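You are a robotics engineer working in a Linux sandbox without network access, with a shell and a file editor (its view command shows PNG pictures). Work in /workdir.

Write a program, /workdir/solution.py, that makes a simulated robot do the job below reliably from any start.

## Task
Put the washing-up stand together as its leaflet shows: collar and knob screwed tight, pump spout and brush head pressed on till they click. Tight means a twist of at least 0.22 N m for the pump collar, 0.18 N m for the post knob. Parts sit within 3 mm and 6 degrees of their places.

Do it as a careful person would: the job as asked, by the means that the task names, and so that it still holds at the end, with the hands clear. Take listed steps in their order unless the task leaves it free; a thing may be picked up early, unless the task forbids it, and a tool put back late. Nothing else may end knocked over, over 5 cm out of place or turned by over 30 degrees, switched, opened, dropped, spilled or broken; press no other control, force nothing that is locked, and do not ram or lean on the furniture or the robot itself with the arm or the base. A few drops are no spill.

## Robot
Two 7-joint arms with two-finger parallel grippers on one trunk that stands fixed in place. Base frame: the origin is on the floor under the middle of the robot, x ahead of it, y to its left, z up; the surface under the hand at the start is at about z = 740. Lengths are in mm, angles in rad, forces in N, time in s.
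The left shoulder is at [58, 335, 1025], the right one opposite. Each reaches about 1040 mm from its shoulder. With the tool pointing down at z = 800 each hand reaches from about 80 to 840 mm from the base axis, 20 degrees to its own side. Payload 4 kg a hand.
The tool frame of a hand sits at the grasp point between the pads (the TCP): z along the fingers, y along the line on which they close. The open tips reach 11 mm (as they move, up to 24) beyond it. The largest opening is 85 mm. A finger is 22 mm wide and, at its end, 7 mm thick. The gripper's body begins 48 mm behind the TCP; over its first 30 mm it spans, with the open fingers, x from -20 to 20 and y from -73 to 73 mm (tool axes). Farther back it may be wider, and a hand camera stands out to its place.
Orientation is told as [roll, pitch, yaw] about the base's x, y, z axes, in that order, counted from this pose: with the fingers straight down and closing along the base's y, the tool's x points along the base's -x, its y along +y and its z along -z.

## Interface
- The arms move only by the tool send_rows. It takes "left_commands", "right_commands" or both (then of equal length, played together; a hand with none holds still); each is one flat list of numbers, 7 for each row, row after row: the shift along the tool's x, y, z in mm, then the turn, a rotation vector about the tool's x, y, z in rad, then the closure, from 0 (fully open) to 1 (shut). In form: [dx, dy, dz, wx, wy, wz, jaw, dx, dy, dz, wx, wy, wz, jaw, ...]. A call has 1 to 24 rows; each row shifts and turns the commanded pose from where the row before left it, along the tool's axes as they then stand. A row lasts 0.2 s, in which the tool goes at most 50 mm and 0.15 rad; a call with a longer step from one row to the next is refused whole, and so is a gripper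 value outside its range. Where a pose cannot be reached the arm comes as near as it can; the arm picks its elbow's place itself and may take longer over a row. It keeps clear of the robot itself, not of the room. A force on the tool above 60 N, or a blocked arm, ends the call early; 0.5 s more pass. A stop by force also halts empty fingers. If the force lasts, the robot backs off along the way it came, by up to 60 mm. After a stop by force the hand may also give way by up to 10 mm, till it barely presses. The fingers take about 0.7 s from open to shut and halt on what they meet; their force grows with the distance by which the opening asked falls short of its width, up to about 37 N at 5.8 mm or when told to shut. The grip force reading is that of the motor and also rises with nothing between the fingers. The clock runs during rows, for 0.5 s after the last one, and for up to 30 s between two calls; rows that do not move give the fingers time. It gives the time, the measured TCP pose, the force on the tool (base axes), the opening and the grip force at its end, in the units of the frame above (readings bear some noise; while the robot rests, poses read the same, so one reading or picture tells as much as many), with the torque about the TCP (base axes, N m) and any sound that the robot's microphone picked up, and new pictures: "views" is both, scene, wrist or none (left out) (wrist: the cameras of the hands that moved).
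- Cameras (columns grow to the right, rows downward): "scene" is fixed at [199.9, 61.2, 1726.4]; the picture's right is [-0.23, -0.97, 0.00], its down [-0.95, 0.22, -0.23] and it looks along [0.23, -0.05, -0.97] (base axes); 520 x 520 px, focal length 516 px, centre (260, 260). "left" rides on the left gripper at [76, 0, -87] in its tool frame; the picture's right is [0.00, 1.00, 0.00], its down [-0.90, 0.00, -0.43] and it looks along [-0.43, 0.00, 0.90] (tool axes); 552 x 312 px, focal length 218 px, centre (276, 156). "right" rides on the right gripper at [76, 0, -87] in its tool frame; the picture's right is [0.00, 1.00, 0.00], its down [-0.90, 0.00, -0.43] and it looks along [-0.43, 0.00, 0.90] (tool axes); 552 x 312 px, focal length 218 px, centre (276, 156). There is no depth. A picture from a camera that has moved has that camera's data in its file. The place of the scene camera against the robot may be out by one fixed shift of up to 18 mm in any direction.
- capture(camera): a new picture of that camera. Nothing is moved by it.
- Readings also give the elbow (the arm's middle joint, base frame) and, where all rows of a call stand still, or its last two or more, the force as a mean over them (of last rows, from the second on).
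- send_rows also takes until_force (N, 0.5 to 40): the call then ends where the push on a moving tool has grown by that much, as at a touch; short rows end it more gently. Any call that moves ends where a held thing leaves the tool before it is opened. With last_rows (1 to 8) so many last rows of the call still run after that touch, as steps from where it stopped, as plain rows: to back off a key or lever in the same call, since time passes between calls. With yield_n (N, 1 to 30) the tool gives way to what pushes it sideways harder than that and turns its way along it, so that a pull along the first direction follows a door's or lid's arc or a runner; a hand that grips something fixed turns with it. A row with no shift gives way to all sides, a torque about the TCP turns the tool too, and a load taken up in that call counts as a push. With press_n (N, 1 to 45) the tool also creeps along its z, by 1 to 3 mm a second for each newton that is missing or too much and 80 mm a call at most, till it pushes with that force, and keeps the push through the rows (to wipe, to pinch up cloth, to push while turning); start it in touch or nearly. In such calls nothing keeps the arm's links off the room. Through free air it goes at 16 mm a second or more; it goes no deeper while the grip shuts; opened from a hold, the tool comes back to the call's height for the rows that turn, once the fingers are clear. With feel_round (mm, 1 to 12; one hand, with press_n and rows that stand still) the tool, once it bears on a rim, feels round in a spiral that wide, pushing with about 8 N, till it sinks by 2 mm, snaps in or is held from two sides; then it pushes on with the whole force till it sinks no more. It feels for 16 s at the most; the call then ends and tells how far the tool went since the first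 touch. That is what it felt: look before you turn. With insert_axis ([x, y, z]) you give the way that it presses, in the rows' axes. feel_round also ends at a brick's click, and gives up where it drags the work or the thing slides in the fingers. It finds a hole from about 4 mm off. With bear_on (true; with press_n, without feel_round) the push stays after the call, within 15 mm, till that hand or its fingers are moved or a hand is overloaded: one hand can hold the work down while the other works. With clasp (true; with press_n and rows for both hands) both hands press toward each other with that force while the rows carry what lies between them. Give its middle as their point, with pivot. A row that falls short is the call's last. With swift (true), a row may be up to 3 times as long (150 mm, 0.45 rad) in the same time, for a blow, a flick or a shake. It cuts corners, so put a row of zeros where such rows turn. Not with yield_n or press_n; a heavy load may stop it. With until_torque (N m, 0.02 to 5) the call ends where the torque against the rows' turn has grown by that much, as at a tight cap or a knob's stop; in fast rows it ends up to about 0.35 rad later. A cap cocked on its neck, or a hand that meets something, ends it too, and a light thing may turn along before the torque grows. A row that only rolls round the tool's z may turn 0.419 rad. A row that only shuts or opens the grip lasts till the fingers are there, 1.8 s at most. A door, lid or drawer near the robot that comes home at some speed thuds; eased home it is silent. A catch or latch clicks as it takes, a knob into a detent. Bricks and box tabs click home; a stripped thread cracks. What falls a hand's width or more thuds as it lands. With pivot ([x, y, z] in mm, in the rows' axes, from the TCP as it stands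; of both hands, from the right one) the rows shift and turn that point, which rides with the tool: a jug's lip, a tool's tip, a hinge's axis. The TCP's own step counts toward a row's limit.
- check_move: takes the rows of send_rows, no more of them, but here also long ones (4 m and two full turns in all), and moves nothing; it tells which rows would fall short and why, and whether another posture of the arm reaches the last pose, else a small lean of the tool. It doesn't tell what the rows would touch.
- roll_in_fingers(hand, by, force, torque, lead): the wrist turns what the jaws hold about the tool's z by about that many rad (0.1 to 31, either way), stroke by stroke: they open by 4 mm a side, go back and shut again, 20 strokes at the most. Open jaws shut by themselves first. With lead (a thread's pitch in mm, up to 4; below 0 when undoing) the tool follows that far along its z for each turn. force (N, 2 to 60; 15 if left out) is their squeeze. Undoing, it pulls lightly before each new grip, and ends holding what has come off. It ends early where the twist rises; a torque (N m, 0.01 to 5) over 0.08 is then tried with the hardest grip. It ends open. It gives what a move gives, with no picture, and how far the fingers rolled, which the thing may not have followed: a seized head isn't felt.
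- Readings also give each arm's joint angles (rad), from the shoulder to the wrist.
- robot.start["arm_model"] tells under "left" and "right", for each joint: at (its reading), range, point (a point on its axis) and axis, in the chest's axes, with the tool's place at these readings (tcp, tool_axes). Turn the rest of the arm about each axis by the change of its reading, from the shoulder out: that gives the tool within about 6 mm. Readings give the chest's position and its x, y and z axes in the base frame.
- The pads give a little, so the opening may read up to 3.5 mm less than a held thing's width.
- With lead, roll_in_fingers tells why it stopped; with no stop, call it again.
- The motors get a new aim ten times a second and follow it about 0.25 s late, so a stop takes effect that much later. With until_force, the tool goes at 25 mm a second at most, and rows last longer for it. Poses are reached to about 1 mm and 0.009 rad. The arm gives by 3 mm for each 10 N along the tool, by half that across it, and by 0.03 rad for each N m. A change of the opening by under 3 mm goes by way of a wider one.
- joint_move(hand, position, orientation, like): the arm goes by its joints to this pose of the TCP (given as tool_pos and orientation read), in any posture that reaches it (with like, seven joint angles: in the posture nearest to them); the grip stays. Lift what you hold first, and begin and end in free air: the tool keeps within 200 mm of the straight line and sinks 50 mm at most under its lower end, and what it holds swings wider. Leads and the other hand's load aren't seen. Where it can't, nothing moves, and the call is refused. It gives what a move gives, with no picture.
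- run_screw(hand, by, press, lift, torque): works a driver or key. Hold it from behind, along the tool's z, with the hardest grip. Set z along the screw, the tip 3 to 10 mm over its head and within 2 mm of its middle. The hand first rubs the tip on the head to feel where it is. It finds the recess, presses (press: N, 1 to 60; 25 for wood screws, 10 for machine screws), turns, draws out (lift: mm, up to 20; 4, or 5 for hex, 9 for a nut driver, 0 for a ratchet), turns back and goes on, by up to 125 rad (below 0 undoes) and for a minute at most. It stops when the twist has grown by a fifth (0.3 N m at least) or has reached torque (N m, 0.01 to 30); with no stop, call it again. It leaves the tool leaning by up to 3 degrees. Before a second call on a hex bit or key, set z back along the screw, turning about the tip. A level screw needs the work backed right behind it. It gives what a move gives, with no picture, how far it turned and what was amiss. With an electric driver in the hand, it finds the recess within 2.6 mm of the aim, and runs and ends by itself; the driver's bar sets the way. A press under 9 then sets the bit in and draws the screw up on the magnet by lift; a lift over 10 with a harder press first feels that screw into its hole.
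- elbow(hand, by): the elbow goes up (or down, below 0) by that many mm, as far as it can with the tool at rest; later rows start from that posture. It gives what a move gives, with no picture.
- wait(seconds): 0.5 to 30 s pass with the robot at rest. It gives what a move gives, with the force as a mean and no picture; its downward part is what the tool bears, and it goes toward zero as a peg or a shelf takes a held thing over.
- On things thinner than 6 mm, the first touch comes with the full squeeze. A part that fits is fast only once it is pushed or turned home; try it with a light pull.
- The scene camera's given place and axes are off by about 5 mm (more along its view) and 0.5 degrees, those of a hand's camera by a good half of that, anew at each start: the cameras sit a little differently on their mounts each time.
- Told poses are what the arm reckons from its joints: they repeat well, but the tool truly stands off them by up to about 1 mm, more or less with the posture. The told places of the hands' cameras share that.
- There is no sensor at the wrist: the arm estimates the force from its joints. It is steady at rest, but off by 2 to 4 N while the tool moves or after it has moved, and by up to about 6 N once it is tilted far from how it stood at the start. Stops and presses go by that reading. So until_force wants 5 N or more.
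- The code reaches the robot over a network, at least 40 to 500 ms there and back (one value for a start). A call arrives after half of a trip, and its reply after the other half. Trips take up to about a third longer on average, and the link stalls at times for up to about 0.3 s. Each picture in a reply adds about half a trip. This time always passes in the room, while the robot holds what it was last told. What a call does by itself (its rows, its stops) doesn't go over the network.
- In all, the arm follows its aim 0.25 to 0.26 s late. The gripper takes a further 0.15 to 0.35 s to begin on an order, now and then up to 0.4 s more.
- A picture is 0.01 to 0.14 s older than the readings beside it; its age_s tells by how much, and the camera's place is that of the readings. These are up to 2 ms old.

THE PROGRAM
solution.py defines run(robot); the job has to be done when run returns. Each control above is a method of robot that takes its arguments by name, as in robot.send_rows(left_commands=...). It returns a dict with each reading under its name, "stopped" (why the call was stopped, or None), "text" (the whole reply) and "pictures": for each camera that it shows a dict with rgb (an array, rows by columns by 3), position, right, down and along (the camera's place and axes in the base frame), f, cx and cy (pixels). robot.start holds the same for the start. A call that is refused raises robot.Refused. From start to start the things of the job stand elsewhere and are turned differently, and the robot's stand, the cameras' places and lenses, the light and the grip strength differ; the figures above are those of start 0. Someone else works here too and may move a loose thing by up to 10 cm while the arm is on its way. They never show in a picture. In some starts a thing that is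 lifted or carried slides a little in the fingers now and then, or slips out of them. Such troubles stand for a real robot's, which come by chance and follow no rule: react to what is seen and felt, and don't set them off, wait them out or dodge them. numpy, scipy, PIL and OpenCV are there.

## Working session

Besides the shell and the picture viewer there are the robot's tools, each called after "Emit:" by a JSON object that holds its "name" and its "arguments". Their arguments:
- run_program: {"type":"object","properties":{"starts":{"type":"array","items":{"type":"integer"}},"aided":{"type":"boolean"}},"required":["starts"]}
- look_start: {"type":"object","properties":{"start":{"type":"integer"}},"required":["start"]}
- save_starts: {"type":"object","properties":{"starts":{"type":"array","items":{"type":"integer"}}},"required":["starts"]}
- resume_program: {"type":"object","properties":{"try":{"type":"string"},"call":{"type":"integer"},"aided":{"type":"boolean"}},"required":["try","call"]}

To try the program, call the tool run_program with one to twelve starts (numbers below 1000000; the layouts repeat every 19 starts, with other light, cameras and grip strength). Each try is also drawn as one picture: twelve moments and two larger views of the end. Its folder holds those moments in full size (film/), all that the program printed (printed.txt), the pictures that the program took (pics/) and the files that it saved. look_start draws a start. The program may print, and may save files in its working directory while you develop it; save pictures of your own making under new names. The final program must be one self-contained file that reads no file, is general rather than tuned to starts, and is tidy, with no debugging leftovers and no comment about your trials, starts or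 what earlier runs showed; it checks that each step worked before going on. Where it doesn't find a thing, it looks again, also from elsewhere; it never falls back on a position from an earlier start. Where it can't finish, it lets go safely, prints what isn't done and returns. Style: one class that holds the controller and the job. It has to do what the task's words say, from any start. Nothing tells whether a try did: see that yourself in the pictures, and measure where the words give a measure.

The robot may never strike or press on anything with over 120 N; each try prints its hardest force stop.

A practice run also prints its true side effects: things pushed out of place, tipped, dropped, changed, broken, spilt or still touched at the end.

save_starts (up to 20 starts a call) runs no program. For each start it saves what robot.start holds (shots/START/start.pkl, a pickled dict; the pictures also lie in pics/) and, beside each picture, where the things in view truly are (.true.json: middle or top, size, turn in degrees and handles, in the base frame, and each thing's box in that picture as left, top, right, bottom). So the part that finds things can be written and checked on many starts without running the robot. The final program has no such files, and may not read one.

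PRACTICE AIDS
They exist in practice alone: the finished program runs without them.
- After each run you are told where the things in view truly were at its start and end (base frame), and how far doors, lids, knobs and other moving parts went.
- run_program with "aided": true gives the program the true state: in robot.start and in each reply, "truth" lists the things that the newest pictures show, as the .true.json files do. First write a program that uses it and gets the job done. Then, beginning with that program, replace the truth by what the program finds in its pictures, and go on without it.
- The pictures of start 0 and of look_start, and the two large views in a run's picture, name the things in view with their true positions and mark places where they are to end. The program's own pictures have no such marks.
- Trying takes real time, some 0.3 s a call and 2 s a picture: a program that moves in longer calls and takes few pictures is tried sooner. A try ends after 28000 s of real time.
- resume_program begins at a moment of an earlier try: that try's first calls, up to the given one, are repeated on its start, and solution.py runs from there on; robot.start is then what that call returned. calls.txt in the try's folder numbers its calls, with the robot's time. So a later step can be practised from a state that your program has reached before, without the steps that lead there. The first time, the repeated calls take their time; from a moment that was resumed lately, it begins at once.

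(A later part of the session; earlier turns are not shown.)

```bash
cd /workdir && cat src/a_geom.py src/ab_parts.py
```

```text
"""Assembles the washing-up stand with two arms, guided by the hand cameras.

Every part is known by its shape alone. It is found by matching that shape to
the edges and colours in the pictures, is measured again from close by just
before it is used, and is checked in the hand and once more in its place.
Lengths are in mm, angles in rad, forces in N; a pose is a 4 x 4 matrix.
"""
from contextlib import suppress
from copy import copy
from functools import cache
from itertools import accumulate, product
from operator import attrgetter
from types import SimpleNamespace as Record

import cv2
import numpy as np
from scipy import ndimage
from scipy.spatial.transform import Rotation
from scipy.special import expit

DEG = np.pi / 180
TABLE = 740.0
UP = np.array([0.0, 0.0, 1.0])
TOOL_DOWN = np.diag([-1.0, 1.0, -1.0])
BOX_EDGES = np.array([[np.roll([end, i, j], axis) for end in (0, 1)] for axis, i, j in np.ndindex(3, 2, 2)])
HOLE_OVERRUN = 0.5  # holes stand this far out of the face that they open
EDGE_SPREAD = 1.0  # pixels
BELIEF, COST = attrgetter("belief"), attrgetter("cost")

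# How freely a pose may change in a fit: three shifts, then three turns.
MOUNT_SLACK = np.array([3, 3, 3, 0.4 * DEG, 0.4 * DEG, 0.4 * DEG])
ON_TABLE = np.array([20, 20, 0, 0, 0, 0.5])
CLOSE_BY = np.array([10, 10, 0.4, 0, 0, 0.2])
LEANING = np.array([10, 10, 0.4, 0.03, 0.03, 0.2])
SEATED = np.array([1.5, 1.5, 0, 0, 0, 0.05])
ANYHOW = np.array([10, 10, 10, 0.05, 0.05, 0.2])
GRIPPED = np.array([1, 0.5, 0, 0, 0, 0.1])
SAGGED = np.array([0.2, 0.4, 4, 0, 0, 0.1])
SLID = np.array([5, 0.3, 5, 0, 0.1, 0.1])
TUMBLED = np.array([10, 10, 10, 0.4, 0.4, 0.4])
SWAYING = np.array([0, 0, 0, 0.01, 0.015, 0])  # added for tall parts
HOPS = np.array([6, 6, 6, 0.5, 0.5, 0.5])  # between the poses from which a wide fit sets out
SAGS = np.outer([-3, 3, -6, 6, 9, 12, 15, 18, 21, 24], np.eye(6)[2])  # how a load may slide along the fingers
SWIVELS = np.outer(np.radians([-5, 5, -10, 10, -15, 15, -21, 21]), np.eye(6)[5])  # and turn between them

STEPS = ("flask", "grid", "pot", "insert", "handle", "collar", "spout", "head", "post", "bar", "knob")
SEARCH_ORDER = ("block", "leaflet", "post", "flask", "handle", "pot", "head", "grid", "bar", "spout",
                "knob", "insert", "collar")
PACKED = {"insert": 4, "post": 30}  # how high these stand in the packing block
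SEEN, SURE, CERTAIN, CLEARLY_BETTER = 0.4, 0.7, 0.9, 0.08  # on the scale of belief, 0 to 1
ROUND_STEP = 15 * DEG  # how finely the ways round a round part are tried
ANY_TILT = np.radians(sorted(range(-180, 180, 10), key=abs))
ANY_YAW = np.radians(range(0, 360, 30))
OPEN_WIDE, OPEN_ENOUGH, OPEN_BARELY = 24, 14, 6  # openings beyond a part's width
HOVER = 22
ARM_GIVE = 0.3  # mm for each N along the tool
LIGHT_PUSH = 8
STROKE = 2.4  # the wrist's turn between two grips when screwing
NEAR_ENOUGH, SQUARE_ENOUGH = 3, 6 * DEG


# ---------------------------------------------------------------- geometry

def pose(xyz=(0, 0, 0), rot=None):
    out = np.eye(4)
    out[:3, 3] = xyz
    if rot is not None:
        out[:3, :3] = rot
    return out


def turn(vector):
    return Rotation.from_rotvec(vector).as_matrix()


def turn_vector(rot):
    return Rotation.from_matrix(rot[:3, :3]).as_rotvec()


def about_z(angle):
    c, s = np.cos(angle), np.sin(angle)
    return np.array([[c, -s, 0], [s, c, 0], [0, 0, 1]])


def about_y(angle):
    c, s = np.cos(angle), np.sin(angle)
    return np.array([[c, 0, s], [0, 1, 0], [-s, 0, c]])


def inverse(frame):
    return pose(-frame[:3, :3].T @ frame[:3, 3], frame[:3, :3].T)


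def carry(frame, points):
    return np.asarray(points, float) @ frame[:3, :3].T + frame[:3, 3]


def shifted(frame, by):
    return pose(frame[:3, 3] + by, frame[:3, :3])


def unit(vectors):
    return vectors / np.maximum(np.linalg.norm(vectors, axis=-1, keepdims=True), 1e-9)


def wrap(angle, period=2 * np.pi):
    return (angle + period / 2) % period - period / 2


def yaw_of(frame):
    return np.arctan2(-frame[0, 1], frame[1, 1])


def lean_of(frame):
    return np.arccos(np.clip(frame[2, 2], -1, 1))


def on_side(frame):
    return abs(frame[2, 2]) < 0.95


# ------------------------------------------------------------------ shapes

def box(sx, sy, z0, z1, colour=None, at=(0, 0), hole=False, fillet=0):
    return Record(round=False, colour=colour, hole=hole, fillet=fillet,
                  lo=np.array([at[0] - sx / 2, at[1] - sy / 2, z0]),
                  hi=np.array([at[0] + sx / 2, at[1] + sy / 2, z1]))


def lathe(profile, colour=None, at=(0, 0), hole=False):
    """A round solid from (radius, height) pairs, heights rising."""
    r, z = np.array(profile, float).T
    solid = box(2 * r.max(), 2 * r.max(), z[0], z[-1], colour, at, hole)
    solid.round, solid.r, solid.z, solid.at = True, r, z, np.array([*at, 0.0])
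    return solid


def disc(radius, z0, z1, colour=None, at=(0, 0), hole=False):
    return lathe([(radius, z0), (radius, z1)], colour, at, hole)


def solid_distance(solid, points):
    x, y, z = points[..., 0], points[..., 1], points[..., 2]
    gaps = [np.maximum(solid.lo[2] - z, z - solid.hi[2])]
    if solid.round:
        gaps.append(np.hypot(x - solid.at[0], y - solid.at[1]) - np.interp(z, solid.z, solid.r))
    else:
        gaps.append(np.maximum(solid.lo[0] - x, x - solid.hi[0]))
        gaps.append(np.maximum(solid.lo[1] - y, y - solid.hi[1]))
    outside = np.sqrt(sum(np.maximum(g + solid.fillet, 0) ** 2 for g in gaps))
    return outside + np.minimum(np.maximum.reduce(gaps), -solid.fillet)


def distance(shape, points):
    """Signed distance from points, given in the shape's frame, to the shape."""
    out = np.minimum.reduce([solid_distance(s, points) for s in shape if not s.hole])
    for solid in shape:
        if solid.hole:
            out = np.maximum(out, -solid_distance(solid, points))
    return out


def bounds(shape):
    return (np.min([s.lo for s in shape if not s.hole], axis=0),
            np.max([s.hi for s in shape if not s.hole], axis=0))


def corners(shape):
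    return np.array([[x, y, z] for s in shape for x in (s.lo[0], s.hi[0])
                     for y in (s.lo[1], s.hi[1]) for z in (s.lo[2], s.hi[2])])


def hidden(shape, points, eye):
    """Which points the shape hides from the eye, all in the shape's frame."""
    solids, holes = [s for s in shape if not s.hole], [s for s in shape if s.hole]
    rays = eye - points + 1e-9
    walls = np.array([(s.lo + 0.1, s.hi - 0.1) for s in solids]).transpose(1, 2, 0)
    a, b = (walls[..., None] - points.T[:, None]) / rays.T[:, None]
    nears, fars = np.minimum(a, b).max(0, initial=0), np.maximum(a, b).min(0, initial=1)
    out = np.zeros(len(points), bool)
    for k in np.flatnonzero((fars > nears).any(1)):
        test = (fars[k] > nears[k]) & ~out
        if solids[k].round or solids[k].fillet or holes:
            steps = nears[k, test, None] + (fars - nears)[k, test, None] * np.linspace(0.03, 1, 16) ** 1.5
            along = points[test, None] + steps[..., None] * rays[test, None]
            test[test] = (distance([solids[k]] + holes, along) < -0.09).any(1)
        out |= test
    return out


def straight_edges(solid, eye):
    """The ends of a solid's straight creases and outlines."""
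    if not solid.round:
        ends = solid.lo + solid.fillet + BOX_EDGES * (solid.hi - solid.lo - 2 * solid.fillet)
        if solid.hole:
            ends[..., 2] = np.clip(ends[..., 2], 0, solid.hi[2] - HOLE_OVERRUN)
        out = unit(np.cross(ends[:, 1] - ends[:, 0], eye - ends[:, 0]))[:, None] if solid.fillet else 0
        for offset in {solid.fillet, -solid.fillet}:
            yield from ends + offset * out
    elif not solid.hole:
        x, y, _ = eye - solid.at
        for r0, r1, z0, z1 in zip(solid.r, solid.r[1:], solid.z, solid.z[1:]):
            cosine = (r0 + (r1 - r0) * (eye[2] - z0) / (z1 - z0)) / max(np.hypot(x, y), 1e-6)
            for side in (-1, 1) if abs(cosine) < 0.95 else ():
                out = about_z(np.arctan2(y, x) + side * np.arccos(cosine))[:, 0]
                yield solid.at + r0 * out + z0 * UP, solid.at + r1 * out + z1 * UP


def round_edges(solid, eye, spacing):
    """Points and tangents along each of a round solid's rims."""
    heights = np.clip(solid.z, 0, solid.hi[2] - HOLE_OVERRUN) if solid.hole else solid.z
    flares = np.diff(solid.r) / np.diff(solid.z)
    for k, (r, z) in enumerate(zip(solid.r, heights)):
        angle = np.linspace(0, 2 * np.pi, 4 * max(2, int(np.pi * r / 2 / spacing)), endpoint=False)
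        out = np.column_stack([np.cos(angle), np.sin(angle), 0 * angle])
        if 0 < k < len(flares) and not solid.hole:
            below, above = (out @ (eye - solid.at) - r > flare * (eye[2] - z) for flare in flares[k - 1:k + 1])
            out = out[below != above]
        yield solid.at + r * out + z * UP, out[:, [1, 0, 2]] * (-1, 1, 0)


def surface(shape, spacing):
    """Points spread over the shape's outer faces, and the colour at each."""
    def steps(a, b):
        return np.linspace(a, b, max(2, int(np.ceil((b - a) / spacing)) + 1))

    points, colours = [], []
    for solid in (s for s in shape if not s.hole):
        if solid.round:
            rings = [(np.interp(z, solid.z, solid.r), z) for z in steps(solid.z[0], solid.z[-1])]
            rings += [(r, solid.z[end]) for end in (0, -1) for r in steps(0, solid.r[end])[:-1]]
            own = np.array([solid.at + [r * np.cos(a / r), r * np.sin(a / r), z]
                            for r, z in np.add(rings, 1e-6) for a in steps(0, 2 * np.pi * r)[:-1]])
        else:
            own = np.stack(np.meshgrid(*map(steps, solid.lo, solid.hi)), -1).reshape(-1, 3)
        own = own[np.abs(distance(shape, own)) < 0.15]
        points.append(own)
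        colours += [solid.colour] * len(own)
    return np.concatenate(points), np.array(colours)


def visible_edges(shape, eye, spacing):
    """Points on the edges that the eye sees, with their tangents and the numbers of their edges."""
    a, b = np.reshape([edge for solid in shape for edge in straight_edges(solid, eye)], (-1, 2, 3)).swapaxes(0, 1)
    length = np.linalg.norm(b - a, axis=1)
    count = np.clip(length / spacing, 1, 40).astype(int)
    line = np.repeat(np.arange(len(a)), count)
    margin = np.clip(0.8 * spacing / length, 0.5 / count, 0.5)[line]
    share = (np.arange(len(line)) - np.searchsorted(line, line)) / np.maximum(count - 1, 1)[line]
    runs = [(a[line] + (margin + (1 - 2 * margin) * share)[:, None] * (b - a)[line], unit(b - a)[line], line)]
    rims = [rim for solid in shape if solid.round for rim in round_edges(solid, eye, spacing)]
    runs += [(*rim, np.full(len(rim[0]), len(a) + k)) for k, rim in enumerate(rims)]
    points, tangents, line = map(np.concatenate, zip(*runs))
    keep = np.abs(distance(shape, points)) < 0.15
    keep[keep] = ~hidden(shape, points[keep], eye)
    return points[keep], tangents[keep], line[keep]


# ------------------------------------------------------------------- parts

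def pinch(width, centres, spins=()):
    """Ways to hold a part at any of the centres: from the side at the spins or, with none, by top and bottom."""
    axes = [about_z(spin * DEG) for spin in spins] or [turn((side * np.pi / 2, 0, 0)) for side in (-1, 1)]
    return [Record(width=width, frame=pose(centre, rot)) for centre, rot in product(centres, axes)]


def resting(thing, lean, spin):
    """The thing's pose with its middle over the origin and its lowest point level with it."""
    rot = about_y(lean * DEG) @ about_z(spin * DEG)
    return pose(-np.append(rot[:2] @ thing.middle, (thing.cloud @ rot[2]).min()), rot)


def part(name, shape, symmetry, on=None, seat=(0, 0, 0), width=0, low=0, depth=0, bite=19,
         spins=None, tilts=(0, -10, 10, -20, 20), slides=(0,), pinches=(), rests=((0, 0), (90, 0), (180, 0)),
         loose=0, lead=0, twist=0):
    """A part, with its origin under its middle.

    symmetry: the least turn that leaves it the same (0: round). It belongs at
    seat in the frame of the part named by on, and goes in by depth to get
    there; the last of that way, loose, is pressed or, given a lead and a
    twist, screwed. It is gripped across width; the pads stay above the height
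    low, and its axis crosses them bite from their tips. The hand may spin round
    that axis, tilt about its closing line and slide across both. pinches: other
    holds, good enough to pick it up after a fall. rests: the ways in which the
    part can lie on the table, as its lean and its spin, the usual one first.
    These turns are in degrees.
    """
    cloud, colours = surface(shape, 6 if on else 10)
    turns = np.arange(0, 2 * np.pi - 0.01, symmetry or ROUND_STEP)
    thing = Record(name=name, shape=shape, cloud=cloud, colours=colours, middle=np.mean(bounds(shape), axis=0) * UP,
                   symmetry=symmetry, flat=0 < symmetry < 2 * np.pi, turns=[pose(rot=about_z(a)) for a in turns],
                   on=on, seat=pose(seat), depth=depth, loose=loose, lead=lead, twist=twist,
                   width=width, low=low, bite=bite, spins=turns if spins is None else np.radians(spins),
                   slides=slides, pinches=pinches, sway=SWAYING * (low > 50), size=np.ptp(cloud, axis=0),
                   pose=None, held=False, fitted=False, slack=ON_TABLE, pivot=np.zeros(3))
    thing.rests = [resting(thing, *rest) for rest in rests]
    thing.grasps = usual_grasps(thing, np.radians(tilts)) if on else []
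    return thing


def make_parts():
    full, half, quarter = 2 * np.pi, np.pi, np.pi / 2
    slants = (0, -10, 10, -20, 20, -30, 30, -42, 42)
    all_round, crosswise, lengthwise = range(0, 360, 15), (0, 180), (90, 270)
    parts = [
        part("base", [box(249.7, 119.7, 0, 26, "beige"),
                      box(53.5, 53.5, 12.3, 26.5, at=(-85, -12), hole=True),
                      box(73.7, 49.6, 19.6, 26.5, at=(0, -24), hole=True),
                      disc(23.8, 11.5, 26.5, at=(85, -14), hole=True),
                      box(16.6, 16.6, 6, 26.5, at=(0, 36), hole=True)], full, rests=[(0, 0)]),
        part("block", [box(104, 48, 0, 70, "wood")], half, rests=[(0, 0)]),
        part("leaflet", [box(420, 297, -1, 0, "paper")], full, rests=[(63, 90)]),
        part("flask", [box(51.3, 51.3, 0, 79.8, "green", fillet=3), disc(14.9, 79.8, 94, "green"),
                       lathe([(8.3, 4), (8.3, 92.5), (10.7, 94.5)], hole=True)],
             quarter, "base", (-85, -12, 12), width=52, low=38, depth=14),
        part("grid", [box(71.7, 47.8, 0, 16, "brown")]
             + [box(5, 34.5, -0.5, 16.5, at=(12 * k, 0), hole=True) for k in range(-2, 3)],
             half, "base", (0, -24, 20), width=48, low=8, depth=6, bite=6,
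             tilts=(0, -10, 10), slides=(0, -10, 10, -20, 20), rests=[(0, 0), (90, 0), (90, 90)],
             pinches=pinch(48, product((0, -30, 30), [0], (8, 16)), crosswise)
             + pinch(72, product([0], (0, -20, 20), (8, 16)), lengthwise)
             + pinch(16, product((0, -30, 30), (0, -18, 18), [8]))),
        part("pot", [disc(22.8, 0, 42, "green"), lathe([(15.7, 7.3), (15.7, 40.2), (17.9, 42.5)], hole=True)],
             0, "base", (85, -14, 12), width=45.6, low=17, depth=14, bite=12,
             pinches=pinch(45.6, [(0, 0, 7), (0, 0, 35)], all_round) + pinch(42, [(0, 0, 21)])),
        part("insert", [disc(3, 0, 46, "white"), lathe([(4, 46), (8, 56), (8, 77)], "white"),
                        disc(13.9, 77, 80.2, "white"), disc(7.1, 80.2, 96.3, "white"),
                        lathe([(4, 96.3), (4, 106.5), (3.2, 108)], "steel")],
             0, "flask", (0, 0, 16), width=15, low=81.5, depth=78, bite=8, tilts=slants, rests=[(82, 0)],
             pinches=pinch(15, [(0, 0, 63), (0, 0, 94)], all_round) + pinch(6, [(0, 0, 12), (0, 0, 33)], all_round)),
        part("handle", [lathe([(14.9, 0), (14.9, 33), (9.3, 49.4), (10.2, 110.5)], "wood"),
                        lathe([(4.9, 110.5), (4.9, 120.3), (4, 121.5)], "wood")],
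             0, "pot", (0, 0, 7.6), width=21.2, low=70, depth=35, rests=[(0, 0), (93, 0)],
             pinches=pinch(20, [(0, 0, 62), (0, 0, 95)], all_round) + pinch(29.6, [(0, 0, 16)], all_round)),
        part("collar", [lathe([(18.9, 0), (18.9, 14), (19.4, 16)], "steel"), disc(7.7, 12, 16.5, hole=True),
                        disc(15.5, -0.5, 13.5, hole=True)],
             0, "flask", (0, 0, 84), width=38.8, low=2.5, depth=41, bite=7, tilts=(0,),
             loose=7.5, lead=2.5, twist=0.22, pinches=pinch(16, [(0, 0, 8)])),
        part("spout", [lathe([(11.8, 0), (11.8, 20.7), (9.3, 24.2)], "black"),
                       box(8, 26, 17, 22.3, "black", at=(0, -22.7)), disc(4.3, -0.5, 12, hole=True)],
             full, "collar", (0, 0, 28), width=24, low=2.5, depth=12, bite=10, loose=7,
             spins=(90, 270, 70, 110, 250, 290), rests=[(0, 0), (90, 13), (90, 167), (180, 0)],
             pinches=pinch(47.3, product([0], [-12], (12, 15, 18, 21, 24)), (0, -13, 13, 180, 167, 193))
             + pinch(24.2, [(0, 0, 12.1)])),
        part("head", [disc(20.9, 0, 16.5, "wood"), lathe([(18.7, 16.5), (21.2, 36.2)], "straw"),
                      disc(5.3, -0.5, 11, hole=True)],
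             0, "handle", (0, 0, 110.3), width=42, low=2.5, depth=11, bite=7, loose=5,
             pinches=pinch(42, [(0, 0, 32)], all_round) + pinch(36.2, [(0, 0, 18.1)])),
        part("post", [box(15.6, 15.6, 0, 170.5, "brown"), box(9.8, 9.8, 170.5, 181.3, "brown"),
                      disc(2.5, 181.3, 194, "steel")],
             quarter, "base", (0, 36, 6), width=16, low=130, depth=20, tilts=slants, rests=[(90, 0)],
             pinches=pinch(16, product([0], [0], range(15, 170, 24)), crosswise + lengthwise)),
        part("bar", [box(149.7, 21.7, 0, 12, "brown"), box(10.6, 10.6, -0.5, 12.5, hole=True),
                     disc(4, 12, 26, "steel", at=(66, 0)), disc(4, 12, 26, "steel", at=(-66, 0))],
             half, "post", (0, 0, 170), width=22, low=2, depth=24, bite=6,
             tilts=(0, -10, 10), slides=(0, -15, 15, -30, 30, -45, 45), rests=[(0, 0), (90, 90), (153, 90), (180, 0)],
             pinches=pinch(22, product(range(-72, 73, 24), [0], (3, 9)), crosswise)
             + pinch(12, product(range(-48, 49, 24), [0], [6]))),
        part("knob", [lathe([(13, 0), (13, 15.4), (10.3, 19)], "black"), disc(3, -0.5, 13, hole=True)],
             0, "bar", (0, 0, 12), width=27, low=2.5, depth=12, bite=7, tilts=(0,),
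             loose=6, lead=1, twist=0.18, pinches=pinch(19, [(0, 0, 9.5)])),
    ]
    return {p.name: p for p in parts}
```

```bash
cd /workdir && cat src/f_job.py src/g_grasp.py
```

```text
    # ------------------------------------------------------------- finding

    def sweep(self, hand, aside=0):
        """Pictures of the hand's half of the table from above everything on it."""
        views = []
        for x, y, yaw in ((430, 170, 270), (430, 170, 90), (400, 300, 180), (590, 300, 180),
                          (590, 90, 180), (400, 90, 180)):
            place = (x - aside, 40 + hand.side * (y + aside), TABLE + 305)
            self.travel(hand, tool_pose(place, hand.side * yaw * DEG))
            views.append(self.look(hand))
        return views

    def survey(self):
        """Finds everything, and learns from it how the cameras sit on the hands."""
        hands = (self.left, self.right)
        own = [[self.view(hand, self.robot.start["pictures"][hand.name])] for hand in hands]
        for aside in (0, 60):
            for hand, views in zip(hands, own):
                views += self.sweep(hand, aside)
                hand.table_tone = table_tone(views)
            for thing in self.parts.values():
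                thing.pose = None
            for least in (0.2, SEEN):
                if self.search(self.base, own[0] + own[1], least):
                    for hand, views in zip(hands, own):
                        hand.mount = hand.told_mount
                        fit([self.base], views, hand=hand)
            missing = [name for name in SEARCH_ORDER if not self.search(self.parts[name], own[0] + own[1])]
            if self.base.pose is not None and not set(missing) & set(STEPS):
                break
            own = [[], []]
        if self.base.pose is None:
            raise RuntimeError("the base is not to be seen")
        for hand, views in zip(hands, own):
            fit([copy(p) for p in self.standing() if p.name != "leaflet"], views, (), (3, 2, 2), hand)
        self.map_table(own[0] + own[1])

    def map_table(self, views):
        """Notes where the table is bare but for the parts, and takes all else for low things in the way."""
        parts, kit = (ndimage.binary_dilation(footprint(things), np.ones((3, 3)), 8)
                      for things in ([p for p in self.standing() if p.width], self.standing()))
        self.bare = parts | (ndimage.median_filter(colour_map(views, "table", TABLE), 5) > 0.12)
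        cells = 2 * np.argwhere((ndimage.binary_dilation(self.bare, iterations=8) & ~self.bare & ~kit)[::2, ::2])
        self.foreign = np.column_stack([AREA_CORNER + CELL * cells, np.full(len(cells), TABLE + 22)])
        self.left_bound = max(self.left_bound, max(p.pose[1, 3] for p in self.standing()) + 75)

    def guesses(self, thing, layer, tumbled):
        """Batches of level poses to try, the likeliest kind first."""
        block = self.parts["block"]
        if thing.name in PACKED and block.pose is not None:
            yield [Record(pose=block.pose @ pose((side * 28, 0, PACKED[thing.name]))) for side in (-1, 1)]
        if not tumbled:
            facing_robot = np.arange(140, 220, 3) * DEG if thing.name == "leaflet" else None
            yield likely_poses(thing, thing.rests[0], layer, AREA, facing_robot)
            return
        for rest in thing.rests + [np.eye(4)] * (thing.name == "post"):
            yield likely_poses(thing, rest, layer, AREA)
            for support in (p for p in (self.base, block) if p.pose is not None):
                outline = corners(support.shape[:1])
                yield likely_poses(thing, shifted(rest, outline[:, 2].max() * UP), layer,
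                                   carry(support.pose, outline * (1, 1, 0)))

    def propped_guesses(self, thing, layer, near):
        """Poses to try in which the thing leans on something, round about a pose."""
        foot = np.append(carry(near, thing.middle)[:2], carry(near, thing.cloud)[:, 2].min())
        ways = product(range(0, 181, 20), range(0, round(thing.symmetry / DEG) or 1, 90))
        found = [guess for way in ways
                 for guess in likely_poses(thing, resting(thing, *way), layer, foot + [[-36], [36]])[:2]]
        return sorted(found, key=BELIEF)[-12:]

    def packed(self, thing):
        block = self.parts["block"]
        return (thing.name in PACKED and block.pose is not None
                and distance(block.shape, carry(inverse(block.pose), thing.pose[:3, 3] + 10 * UP)) < 0)

    def riders(self, thing):
        """What goes along when the thing is moved."""
        return [p for p in self.standing()
                if thing is self.base and p.fitted or thing.name == "block" and self.packed(p)]

    def search(self, thing, views, least=SEEN, tumbled=False):
        """Seeks the thing anywhere in the pictures, lying any way up if tumbled; tells whether it is there."""
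        riders = [(p, inverse(thing.pose) @ p.pose) for p in self.riders(thing)]
        others = self.standing([thing] + [p for p, _ in riders])
        screens = others + [p for p, _ in riders] + self.loads(views)
        finds, trial, layer = [], copy(thing), colour_layers(views, others)
        trial.pivot = thing.middle

        def best_of(batch, slack):
            found, trial.slack = Record(belief=0, pose=thing.pose), slack
            for trial.pose in (guess.pose for guess in batch):
                if (any(overlap(trial, o) for o in others if not (o.name == "block" and self.packed(trial)))
                        or all(share_in_sight(trial, view, others) < 0.25 for view in views)):
                    continue
                for rider, offset in riders:
                    rider.pose = trial.pose @ offset
                fit([trial], views, screens, (7, 4, 2) if thing.width else (9, 5, 3, 2))
                found = max(found, Record(belief=belief(trial, views, screens), pose=trial.pose), key=BELIEF)
            return polished(thing, found, views, screens, slack) if found.belief and thing.width else found

        def weight(found):
            return evidence(thing, found, views, screens)

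        for batch in self.guesses(thing, layer, tumbled):
            finds.append(best_of(batch, ON_TABLE))
            if finds[-1].belief > SEEN + CLEARLY_BETTER and not tumbled:
                break
        best = level = max((found for found in finds if found.belief > (SEEN - 0.1 if tumbled else least)),
                           key=weight, default=max(finds, key=BELIEF))
        if tumbled and level.belief < SURE + CLEARLY_BETTER and level.pose is not None:
            places = [level.pose, shifted(self.home_of(thing), thing.depth / 2 * UP)]
            finds = [best_of(self.propped_guesses(thing, layer, near), TUMBLED) for near in places]
            finds += [best_of([guess], TUMBLED) for guess in (level, thing) if guess.pose is not None]
            finds += [best_of([max(slid_along(thing, found), key=weight)], TUMBLED) for found in finds if found.belief]
            best = max([level] + [found for found in finds if found.belief > level.belief + 1.5 * CLEARLY_BETTER
                                  and carry(found.pose, thing.cloud)[:, 2].min() > TABLE - 4], key=weight)
        if best.belief > least:
            thing.pose = best.pose
        for rider, offset in riders:
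            rider.pose = thing.pose @ offset
        return best.belief > least

    def look_round(self, hand, spots):
        """Pictures from low over the spots, with the camera on another side each time."""
        views = []
        for spot, swivel in zip(spots, np.linspace(-1.7, 1.7, len(spots))):
            heading = posture(hand, tool_pose(spot, 0)).heading
            tool = self.clear_above(hand, tool_pose(spot, heading + np.pi + swivel))
            if tool is not None:
                self.travel(hand, tool)
                views.append(self.look(hand))
        return views

    def inspect(self, thing):
        """Makes out from close by which way up a loose part lies; tells whether it is there."""
        middle = carry(thing.pose, thing.middle)
        inward = unit((np.array([450, 30, 0]) - middle) * (1, 1, 0)) + UP / 2
        for way, hand in product(range(0, 121, 30), sorted((self.left, self.right), key=lambda h: -h.side * middle[1])):
            spot = middle + max(45, 0.6 * thing.size.max()) * UP + way * inward
            if strain(hand, tool_pose(spot, np.pi)) < 0.9:
                break
        if not hand.load:
            self.set_gap(hand, 85)
        views = self.look_round(hand, [spot] * 3)
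        return not views or self.search(thing, views, SEEN + CLEARLY_BETTER, tumbled=True)

    def find_again(self, thing, hand):
        """Looks for a thing that has left its place: near that place first, then everywhere."""
        views = []
        for offset in ((-70, 0), (20, 70), (20, -70)) if thing.pose is not None else ():
            place = np.clip(thing.pose[:2, 3] + offset, (300, -330), (590, 330))
            tool = tool_pose((*place, TABLE + 280), np.pi)
            if strain(hand, tool) < 1:
                self.travel(hand, self.clear_above(hand, tool, tool))
                views.append(self.look(hand))
        for helper in (hand, self.other(hand), None):
            if views and not thing.width and self.search(thing, views, SEEN + (0.15 if helper else 0.05)):
                return
            if views and thing.width and self.search(thing, views, SEEN - 0.1, tumbled=True) and self.inspect(thing):
                return
            if helper:
                views += self.sweep(helper)
        raise RuntimeError(f"the {thing.name} is not to be seen")

    def notice_changes(self, hand, views):
        """Seeks loose things that are plainly gone from their places; tells whether there were any."""
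        screens = self.standing() + self.loads(views)
        gone = []
        for thing in self.standing():
            if not (thing.name in self.unmoved or thing.fitted or self.packed(thing)):
                trial = copy(thing)
                whole = [view for view in views if share_in_sight(thing, view, screens) > 0.7]
                fit([trial], whole, screens, (5, 3))
                if whole and belief(trial, whole, screens) < SEEN - 0.1:
                    gone.append(thing)
        for thing in gone:
            before = thing.pose[:3, 3]
            self.find_again(thing, hand)
            if np.linalg.norm(thing.pose[:3, 3] - before) < 5:
                self.unmoved.append(thing.name)
        return bool(gone)

    def clear_above(self, hand, tool, otherwise=None):
        """The pose, raised till the hand and its load are clear, as long as that is within reach."""
        load, obstacles = hand.load, self.obstacles(hand)
        while strain(hand, tool) < 1:
            if self.clearance(tool, self.gap(hand), obstacles, load, load.pose if load else None) >= 12:
                return tool
            tool = shifted(tool, 10 * UP)
        return otherwise

    def calibrate(self, hand):
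        """Refines the camera's place on the hand from close views of the base, taken from all round."""
        for _ in range(3):
            views = self.look_round(hand, carry(self.base.pose, [(-30, 0, 90), (30, 0, 90)] * 2))
            trial, rough = copy(self.base), hand.mount
            fit([trial], views, self.standing(), (4, 3, 2, 2), hand)
            steady = all(edge_support(trial, [view], self.standing()) > 0.65 for view in views)
            if steady and len(views) >= 3:
                self.base.pose = trial.pose
                return
            hand.mount = rough
            if steady:
                return
            self.find_again(self.base, hand)

    # ------------------------------------------------------------ planning

    def home_of(self, thing):
        """The thing's place in the stand, upright."""
        home = self.parts[thing.on].pose @ thing.seat
        return pose(home[:3, 3], about_z(yaw_of(self.base.pose)))

    def burden(self, hand, tool, gap, rise, obstacles):
        """How awkward it is to work at a pose and to come down to it; inf if it can't be done."""
        effort = max(strain(hand, tool), strain(hand, shifted(tool, rise * UP)))
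        if effort >= 1 or carry(tool, corners(hand_shape(gap)))[:, 2].min() < TABLE + 1.5:
            return np.inf
        room = np.inf
        for height in (0, rise / 2, rise, TABLE + 300 - tool[2, 3]):
            room = min(room, self.clearance(shifted(tool, height * UP), gap, obstacles))
            if room < 0.5:
                return np.inf
        arm, across = posture(hand, tool), max(0, -hand.side * tool[1, 3] - 150)
        failures = sum(np.linalg.norm(arm.wrist - bad.wrist) < 120 and abs(arm.roll - bad.roll) < 1
                       for name, bad in self.shunned if name == hand.name)
        return 4 * effort ** 2 + 30 / (room + 2) + 0.25 * (arm.roll - np.pi) ** 2 + across / 80 + 40 * failures

    def known_burden(self, thing, hand, place, grasp, spare, rise):
        """The burden of handling the thing at that place, with the way out along the tool; worked out only once."""
        tool, gap = place @ grasp.pose, grasp.width + spare
        key = (hand.name, gap, rise, (tool.round(2) + 0).tobytes())
        if hand.name not in self.known:
            self.known[hand.name] = self.obstacles(hand, [thing])
            obstacles, back = self.known[hand.name], clear_of(thing, inverse(grasp.pose))[:3, 3]
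            cost = self.burden(hand, tool, gap, rise, obstacles) if reachable(hand, tool @ pose(back)) else np.inf
            free = cost < np.inf and all(self.clearance(tool @ pose(share * back), gap, obstacles) > 4 * share
                                         for share in (0.5, 1))
            self.known[key] = cost if free else np.inf

    def picks(self, thing, grasp):
        """The hands that can take the thing with the grasp, each with its best opening."""
        for hand in (self.left, self.right) if pinchable(thing, grasp) else ():
            options = []
            for spare in (OPEN_BARELY, OPEN_ENOUGH, OPEN_WIDE):
                cost = self.known_burden(thing, hand, thing.pose, grasp, spare, self.rise(thing))
                if cost == np.inf:
                    break
                options.append(Record(hand=hand, grasp=grasp, opening=grasp.width + spare, cost=cost + 20 / spare))
            if options:
                yield min(options, key=COST)

    def plan(self, thing, goal, turns, grasps, rise):
        """The best hand and grasp to bring the thing down by rise to the goal, with any one of the turns."""
        best, turns = Record(cost=np.inf), np.array(turns)
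        tools = np.array([grasp.pose for grasp in grasps])
        slants = slant(turns[None] @ tools[:, None])
        oddness = slant(thing.pose @ tools) / 2 + slants.min(1) / 2 + list(map(COST, grasps))
        for k in np.argsort(oddness):
            if oddness[k] + 2 >= best.cost:
                break
            choices = turns[slants[k] < slants[k].min() + 0.1]
            grasp = off_floor(thing, choices[0], off_floor(thing, thing.pose, grasps[k]))
            for pick, turned in product(self.picks(thing, grasp), choices):
                hand, end, cost = pick.hand, goal @ turned @ grasp.pose, oddness[k] + pick.cost
                if cost < best.cost:
                    cost += self.known_burden(thing, hand, goal @ turned, grasp, OPEN_ENOUGH, rise)
                if cost < best.cost:
                    cost += 0.1 * abs(posture(hand, thing.pose @ grasp.pose).roll - posture(hand, end).roll)
                    best = min(best, Record(**vars(pick) | dict(cost=cost, goal=goal, turned=turned)), key=COST)
        return best if best.cost < np.inf else None

    def plan_home(self, thing):
        return self.plan(thing, self.home_of(thing), thing.turns, thing.grasps, thing.depth + HOVER)

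    def free_spots(self, thing):
        """Places on the table with room for the thing, the roomiest first."""
        room = CELL * ndimage.distance_transform_edt(self.bare & ~footprint(self.standing([thing])))
        x, y = AREA_CORNER[:, None, None] + CELL * np.indices(AREA_CELLS)
        room *= (abs(x - 430) < 150) & (abs(y - 30) < 300)
        spots = []
        while len(spots) < 8 and room.max() > thing.size.max() / 2 + 5:
            spots.append(np.array([x.flat[room.argmax()], y.flat[room.argmax()], TABLE]))
            room *= np.hypot(x - spots[-1][0], y - spots[-1][1]) > 70
        return spots

    def plan_stage(self, thing, stages, grasps):
        """The best move to one of the stages, counting the cost of the way home from there."""
        moves = []
        for stage in sorted(stages, key=COST):
            if moves and stage.cost + 36 > min(map(COST, moves)):
                break
            move = self.plan(thing, stage.goal, stage.turns, grasps, HOVER)
            if move:
                move.cost += stage.cost + 30
                moves.append(move)
        return min(moves, key=COST, default=None)

    def plan_detour(self, thing):
        """The first of the moves that turn the thing, or stand it up, at a free spot till it can be brought home."""
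        trial, moves, grasps = copy(thing), [], every_grasp(thing)
        usable = [grasp for grasp in grasps if slant(thing.pose @ grasp.pose) < np.inf
                  and any(self.picks(thing, off_floor(thing, thing.pose, grasp)))]
        rests = [rest for rest in thing.rests if lean_of(rest) < max(lean_of(thing.pose), lean_of(thing.rests[0])) + 1]
        for spot in self.free_spots(thing) if usable else ():
            stages = []
            for rest in rests:
                ways = [pose(rot=about_z(yaw)) @ rest for yaw in ANY_YAW]
                nearer = [stage for stage in stages if lean_of(stage.turns[0]) < lean_of(rest) - 1]
                for turns in [way @ thing.turns for way in ways] if on_side(rest) else [ways]:
                    trial.pose = pose(spot) @ turns[0]
                    onward = self.plan_home(trial) or self.plan_stage(trial, nearer, grasps)
                    if onward:
                        stages.append(Record(goal=pose(spot), turns=turns, cost=onward.cost))
            moves += filter(None, [self.plan_stage(thing, stages, usable)])
            if len(moves) == 3:
                break
        return min(moves, key=COST, default=None)

    def rise(self, thing):
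        """How far the thing is lifted to get it free."""
        if self.packed(thing):
            return 70 - PACKED[thing.name] + HOVER
        offset = thing.pose[:3, 3] - self.home_of(thing)[:3, 3]
        return HOVER + (max(0, thing.depth - offset[2]) if np.hypot(*offset[:2]) < 15 else 0)

    # -------------------------------------------------------------- taking

    def study(self, hand, hover):
        """Two pictures of what lies under the pose: one from straight above it, one from the pose."""
        views = []
        ahead, across = unit(hover[:3, 0] * [1, 1, 0]), hover[:3, 1]
        for offset in (-65 * ahead + 32 * across, -65 * ahead - 32 * across, 40 * across, -40 * across):
            tool = self.clear_above(hand, shifted(hover, offset))
            if tool is not None and tool[2, 3] < hover[2, 3] + 45:
                self.travel(hand, tool)
                views.append(self.look(hand))
                break
        self.travel(hand, hover)
        return views + [self.look(hand)]

    def measure(self, thing, views, *slacks):
        """Refines the pose from close pictures; tells whether the thing is still there.

        Of several slacks, a later one counts only if it explains the pictures clearly better.
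        """
        others, best = self.standing([thing]) + self.loads(views), Record(belief=SEEN, pose=None)
        shows_turn = thing.symmetry and not thing.flat if thing.held else thing.symmetry or on_side(thing.pose)
        trial = copy(thing)
        for slack in slacks:
            found = refined(trial, views, others, slack * [1, 1, 1, 1, 1, bool(shows_turn)])
            if found.belief > best.belief + CLEARLY_BETTER:
                best, trial.pose = found, found.pose
        if best.pose is None:
            return False
        for rider in self.riders(thing):
            rider.pose = best.pose @ inverse(thing.pose) @ rider.pose
        thing.pose = best.pose
        return True

    def take(self, thing, plan):
        """Grips the thing and lifts it; tells whether that worked."""
        hand, grasp, opening = plan.hand, plan.grasp, plan.opening
        back = clear_of(thing, inverse(grasp.pose))
        hover, wide = thing.pose @ grasp.pose @ back, grasp.width + OPEN_WIDE
        self.set_gap(hand, wide if self.clearance(hover, wide, self.obstacles(hand)) > 4 else opening)
        views = self.study(hand, hover)
        if self.notice_changes(hand, views):
            return False
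        if not self.measure(thing, views, CLOSE_BY, *[LEANING] * bool(thing.pose[2, 3] > TABLE + 3)):
            raise LookupError(f"the {thing.name} is gone")
        tool, rise = thing.pose @ grasp.pose, self.rise(thing)
        if opening < self.gap(hand) - 3:
            self.set_gap(hand, opening)
        if not self.follow(hand, [tool @ back, tool], 5, until_force=9)["stopped"]:
            self.set_gap(hand, 0)
            view, gripped = self.look(hand), copy(thing)
            gripped.held, (gripped.pose, gripped.pivot) = True, squared_up(thing, view.tool, grasp)
            if abs(self.gap(hand) - grasp.width) < 4 and self.measure(gripped, [view], GRIPPED + thing.sway):
                thing.pose, thing.pivot, thing.held, hand.load = gripped.pose, gripped.pivot, True, thing
                self.shift(hand, rise * UP, 10)
                return True
            self.set_gap(hand, opening)
        self.follow(hand, [tool @ back], 10)
        self.shunned.append((hand.name, posture(hand, tool)))
        return False

    def check_grip(self, hand, views):
        """Measures anew how the load sits between the fingers."""
        self.measure(hand.load, views, SAGGED + hand.load.sway, SLID)
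        hand.tare = float(np.clip(self.state[hand.name + "_force"][2], -5, 5))

    def set_down(self, hand, place):
        """Puts the load on the table at that pose."""
        thing = hand.load
        self.travel(hand, shifted(place, HOVER * UP) @ inverse(thing.pose))
        self.check_grip(hand, [self.look(hand)])
        self.follow(hand, [shifted(place, 3 * UP) @ inverse(thing.pose)], 5, until_force=9)
        self.press(hand, 6, 1.2)
        self.release(hand)
        thing.pose = place

    def put_aside(self, hand):
        """Puts the load on a free spot, in any way in which it rests there."""
        thing, obstacles, opening = hand.load, self.obstacles(hand), self.gap(hand) + OPEN_ENOUGH
        for rest, spot in product(thing.rests, self.free_spots(thing)):
            places = [pose(spot, about_z(yaw)) @ rest @ turned for turned, yaw in product(thing.turns, ANY_YAW)]
            options = [Record(place=place, cost=slant(tool) + self.burden(hand, tool, opening, HOVER, obstacles))
                       for place, tool in zip(places, places @ inverse(thing.pose)) if slant(tool) < np.inf]
            if options and min(map(COST, options)) < np.inf:
                return self.set_down(hand, min(options, key=COST).place)
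        raise RuntimeError(f"there is no room to put the {thing.name} down")

    def release(self, hand):
        """Opens the fingers and draws them off the load."""
        if not hand.load.loose:
            self.ease_off(hand)
        back = clear_of(hand.load, hand.load.pose)
        self.unload(hand)
        self.set_gap(hand, self.gap(hand) + OPEN_ENOUGH)
        self.follow(hand, [self.tool(hand) @ back], 12)
```

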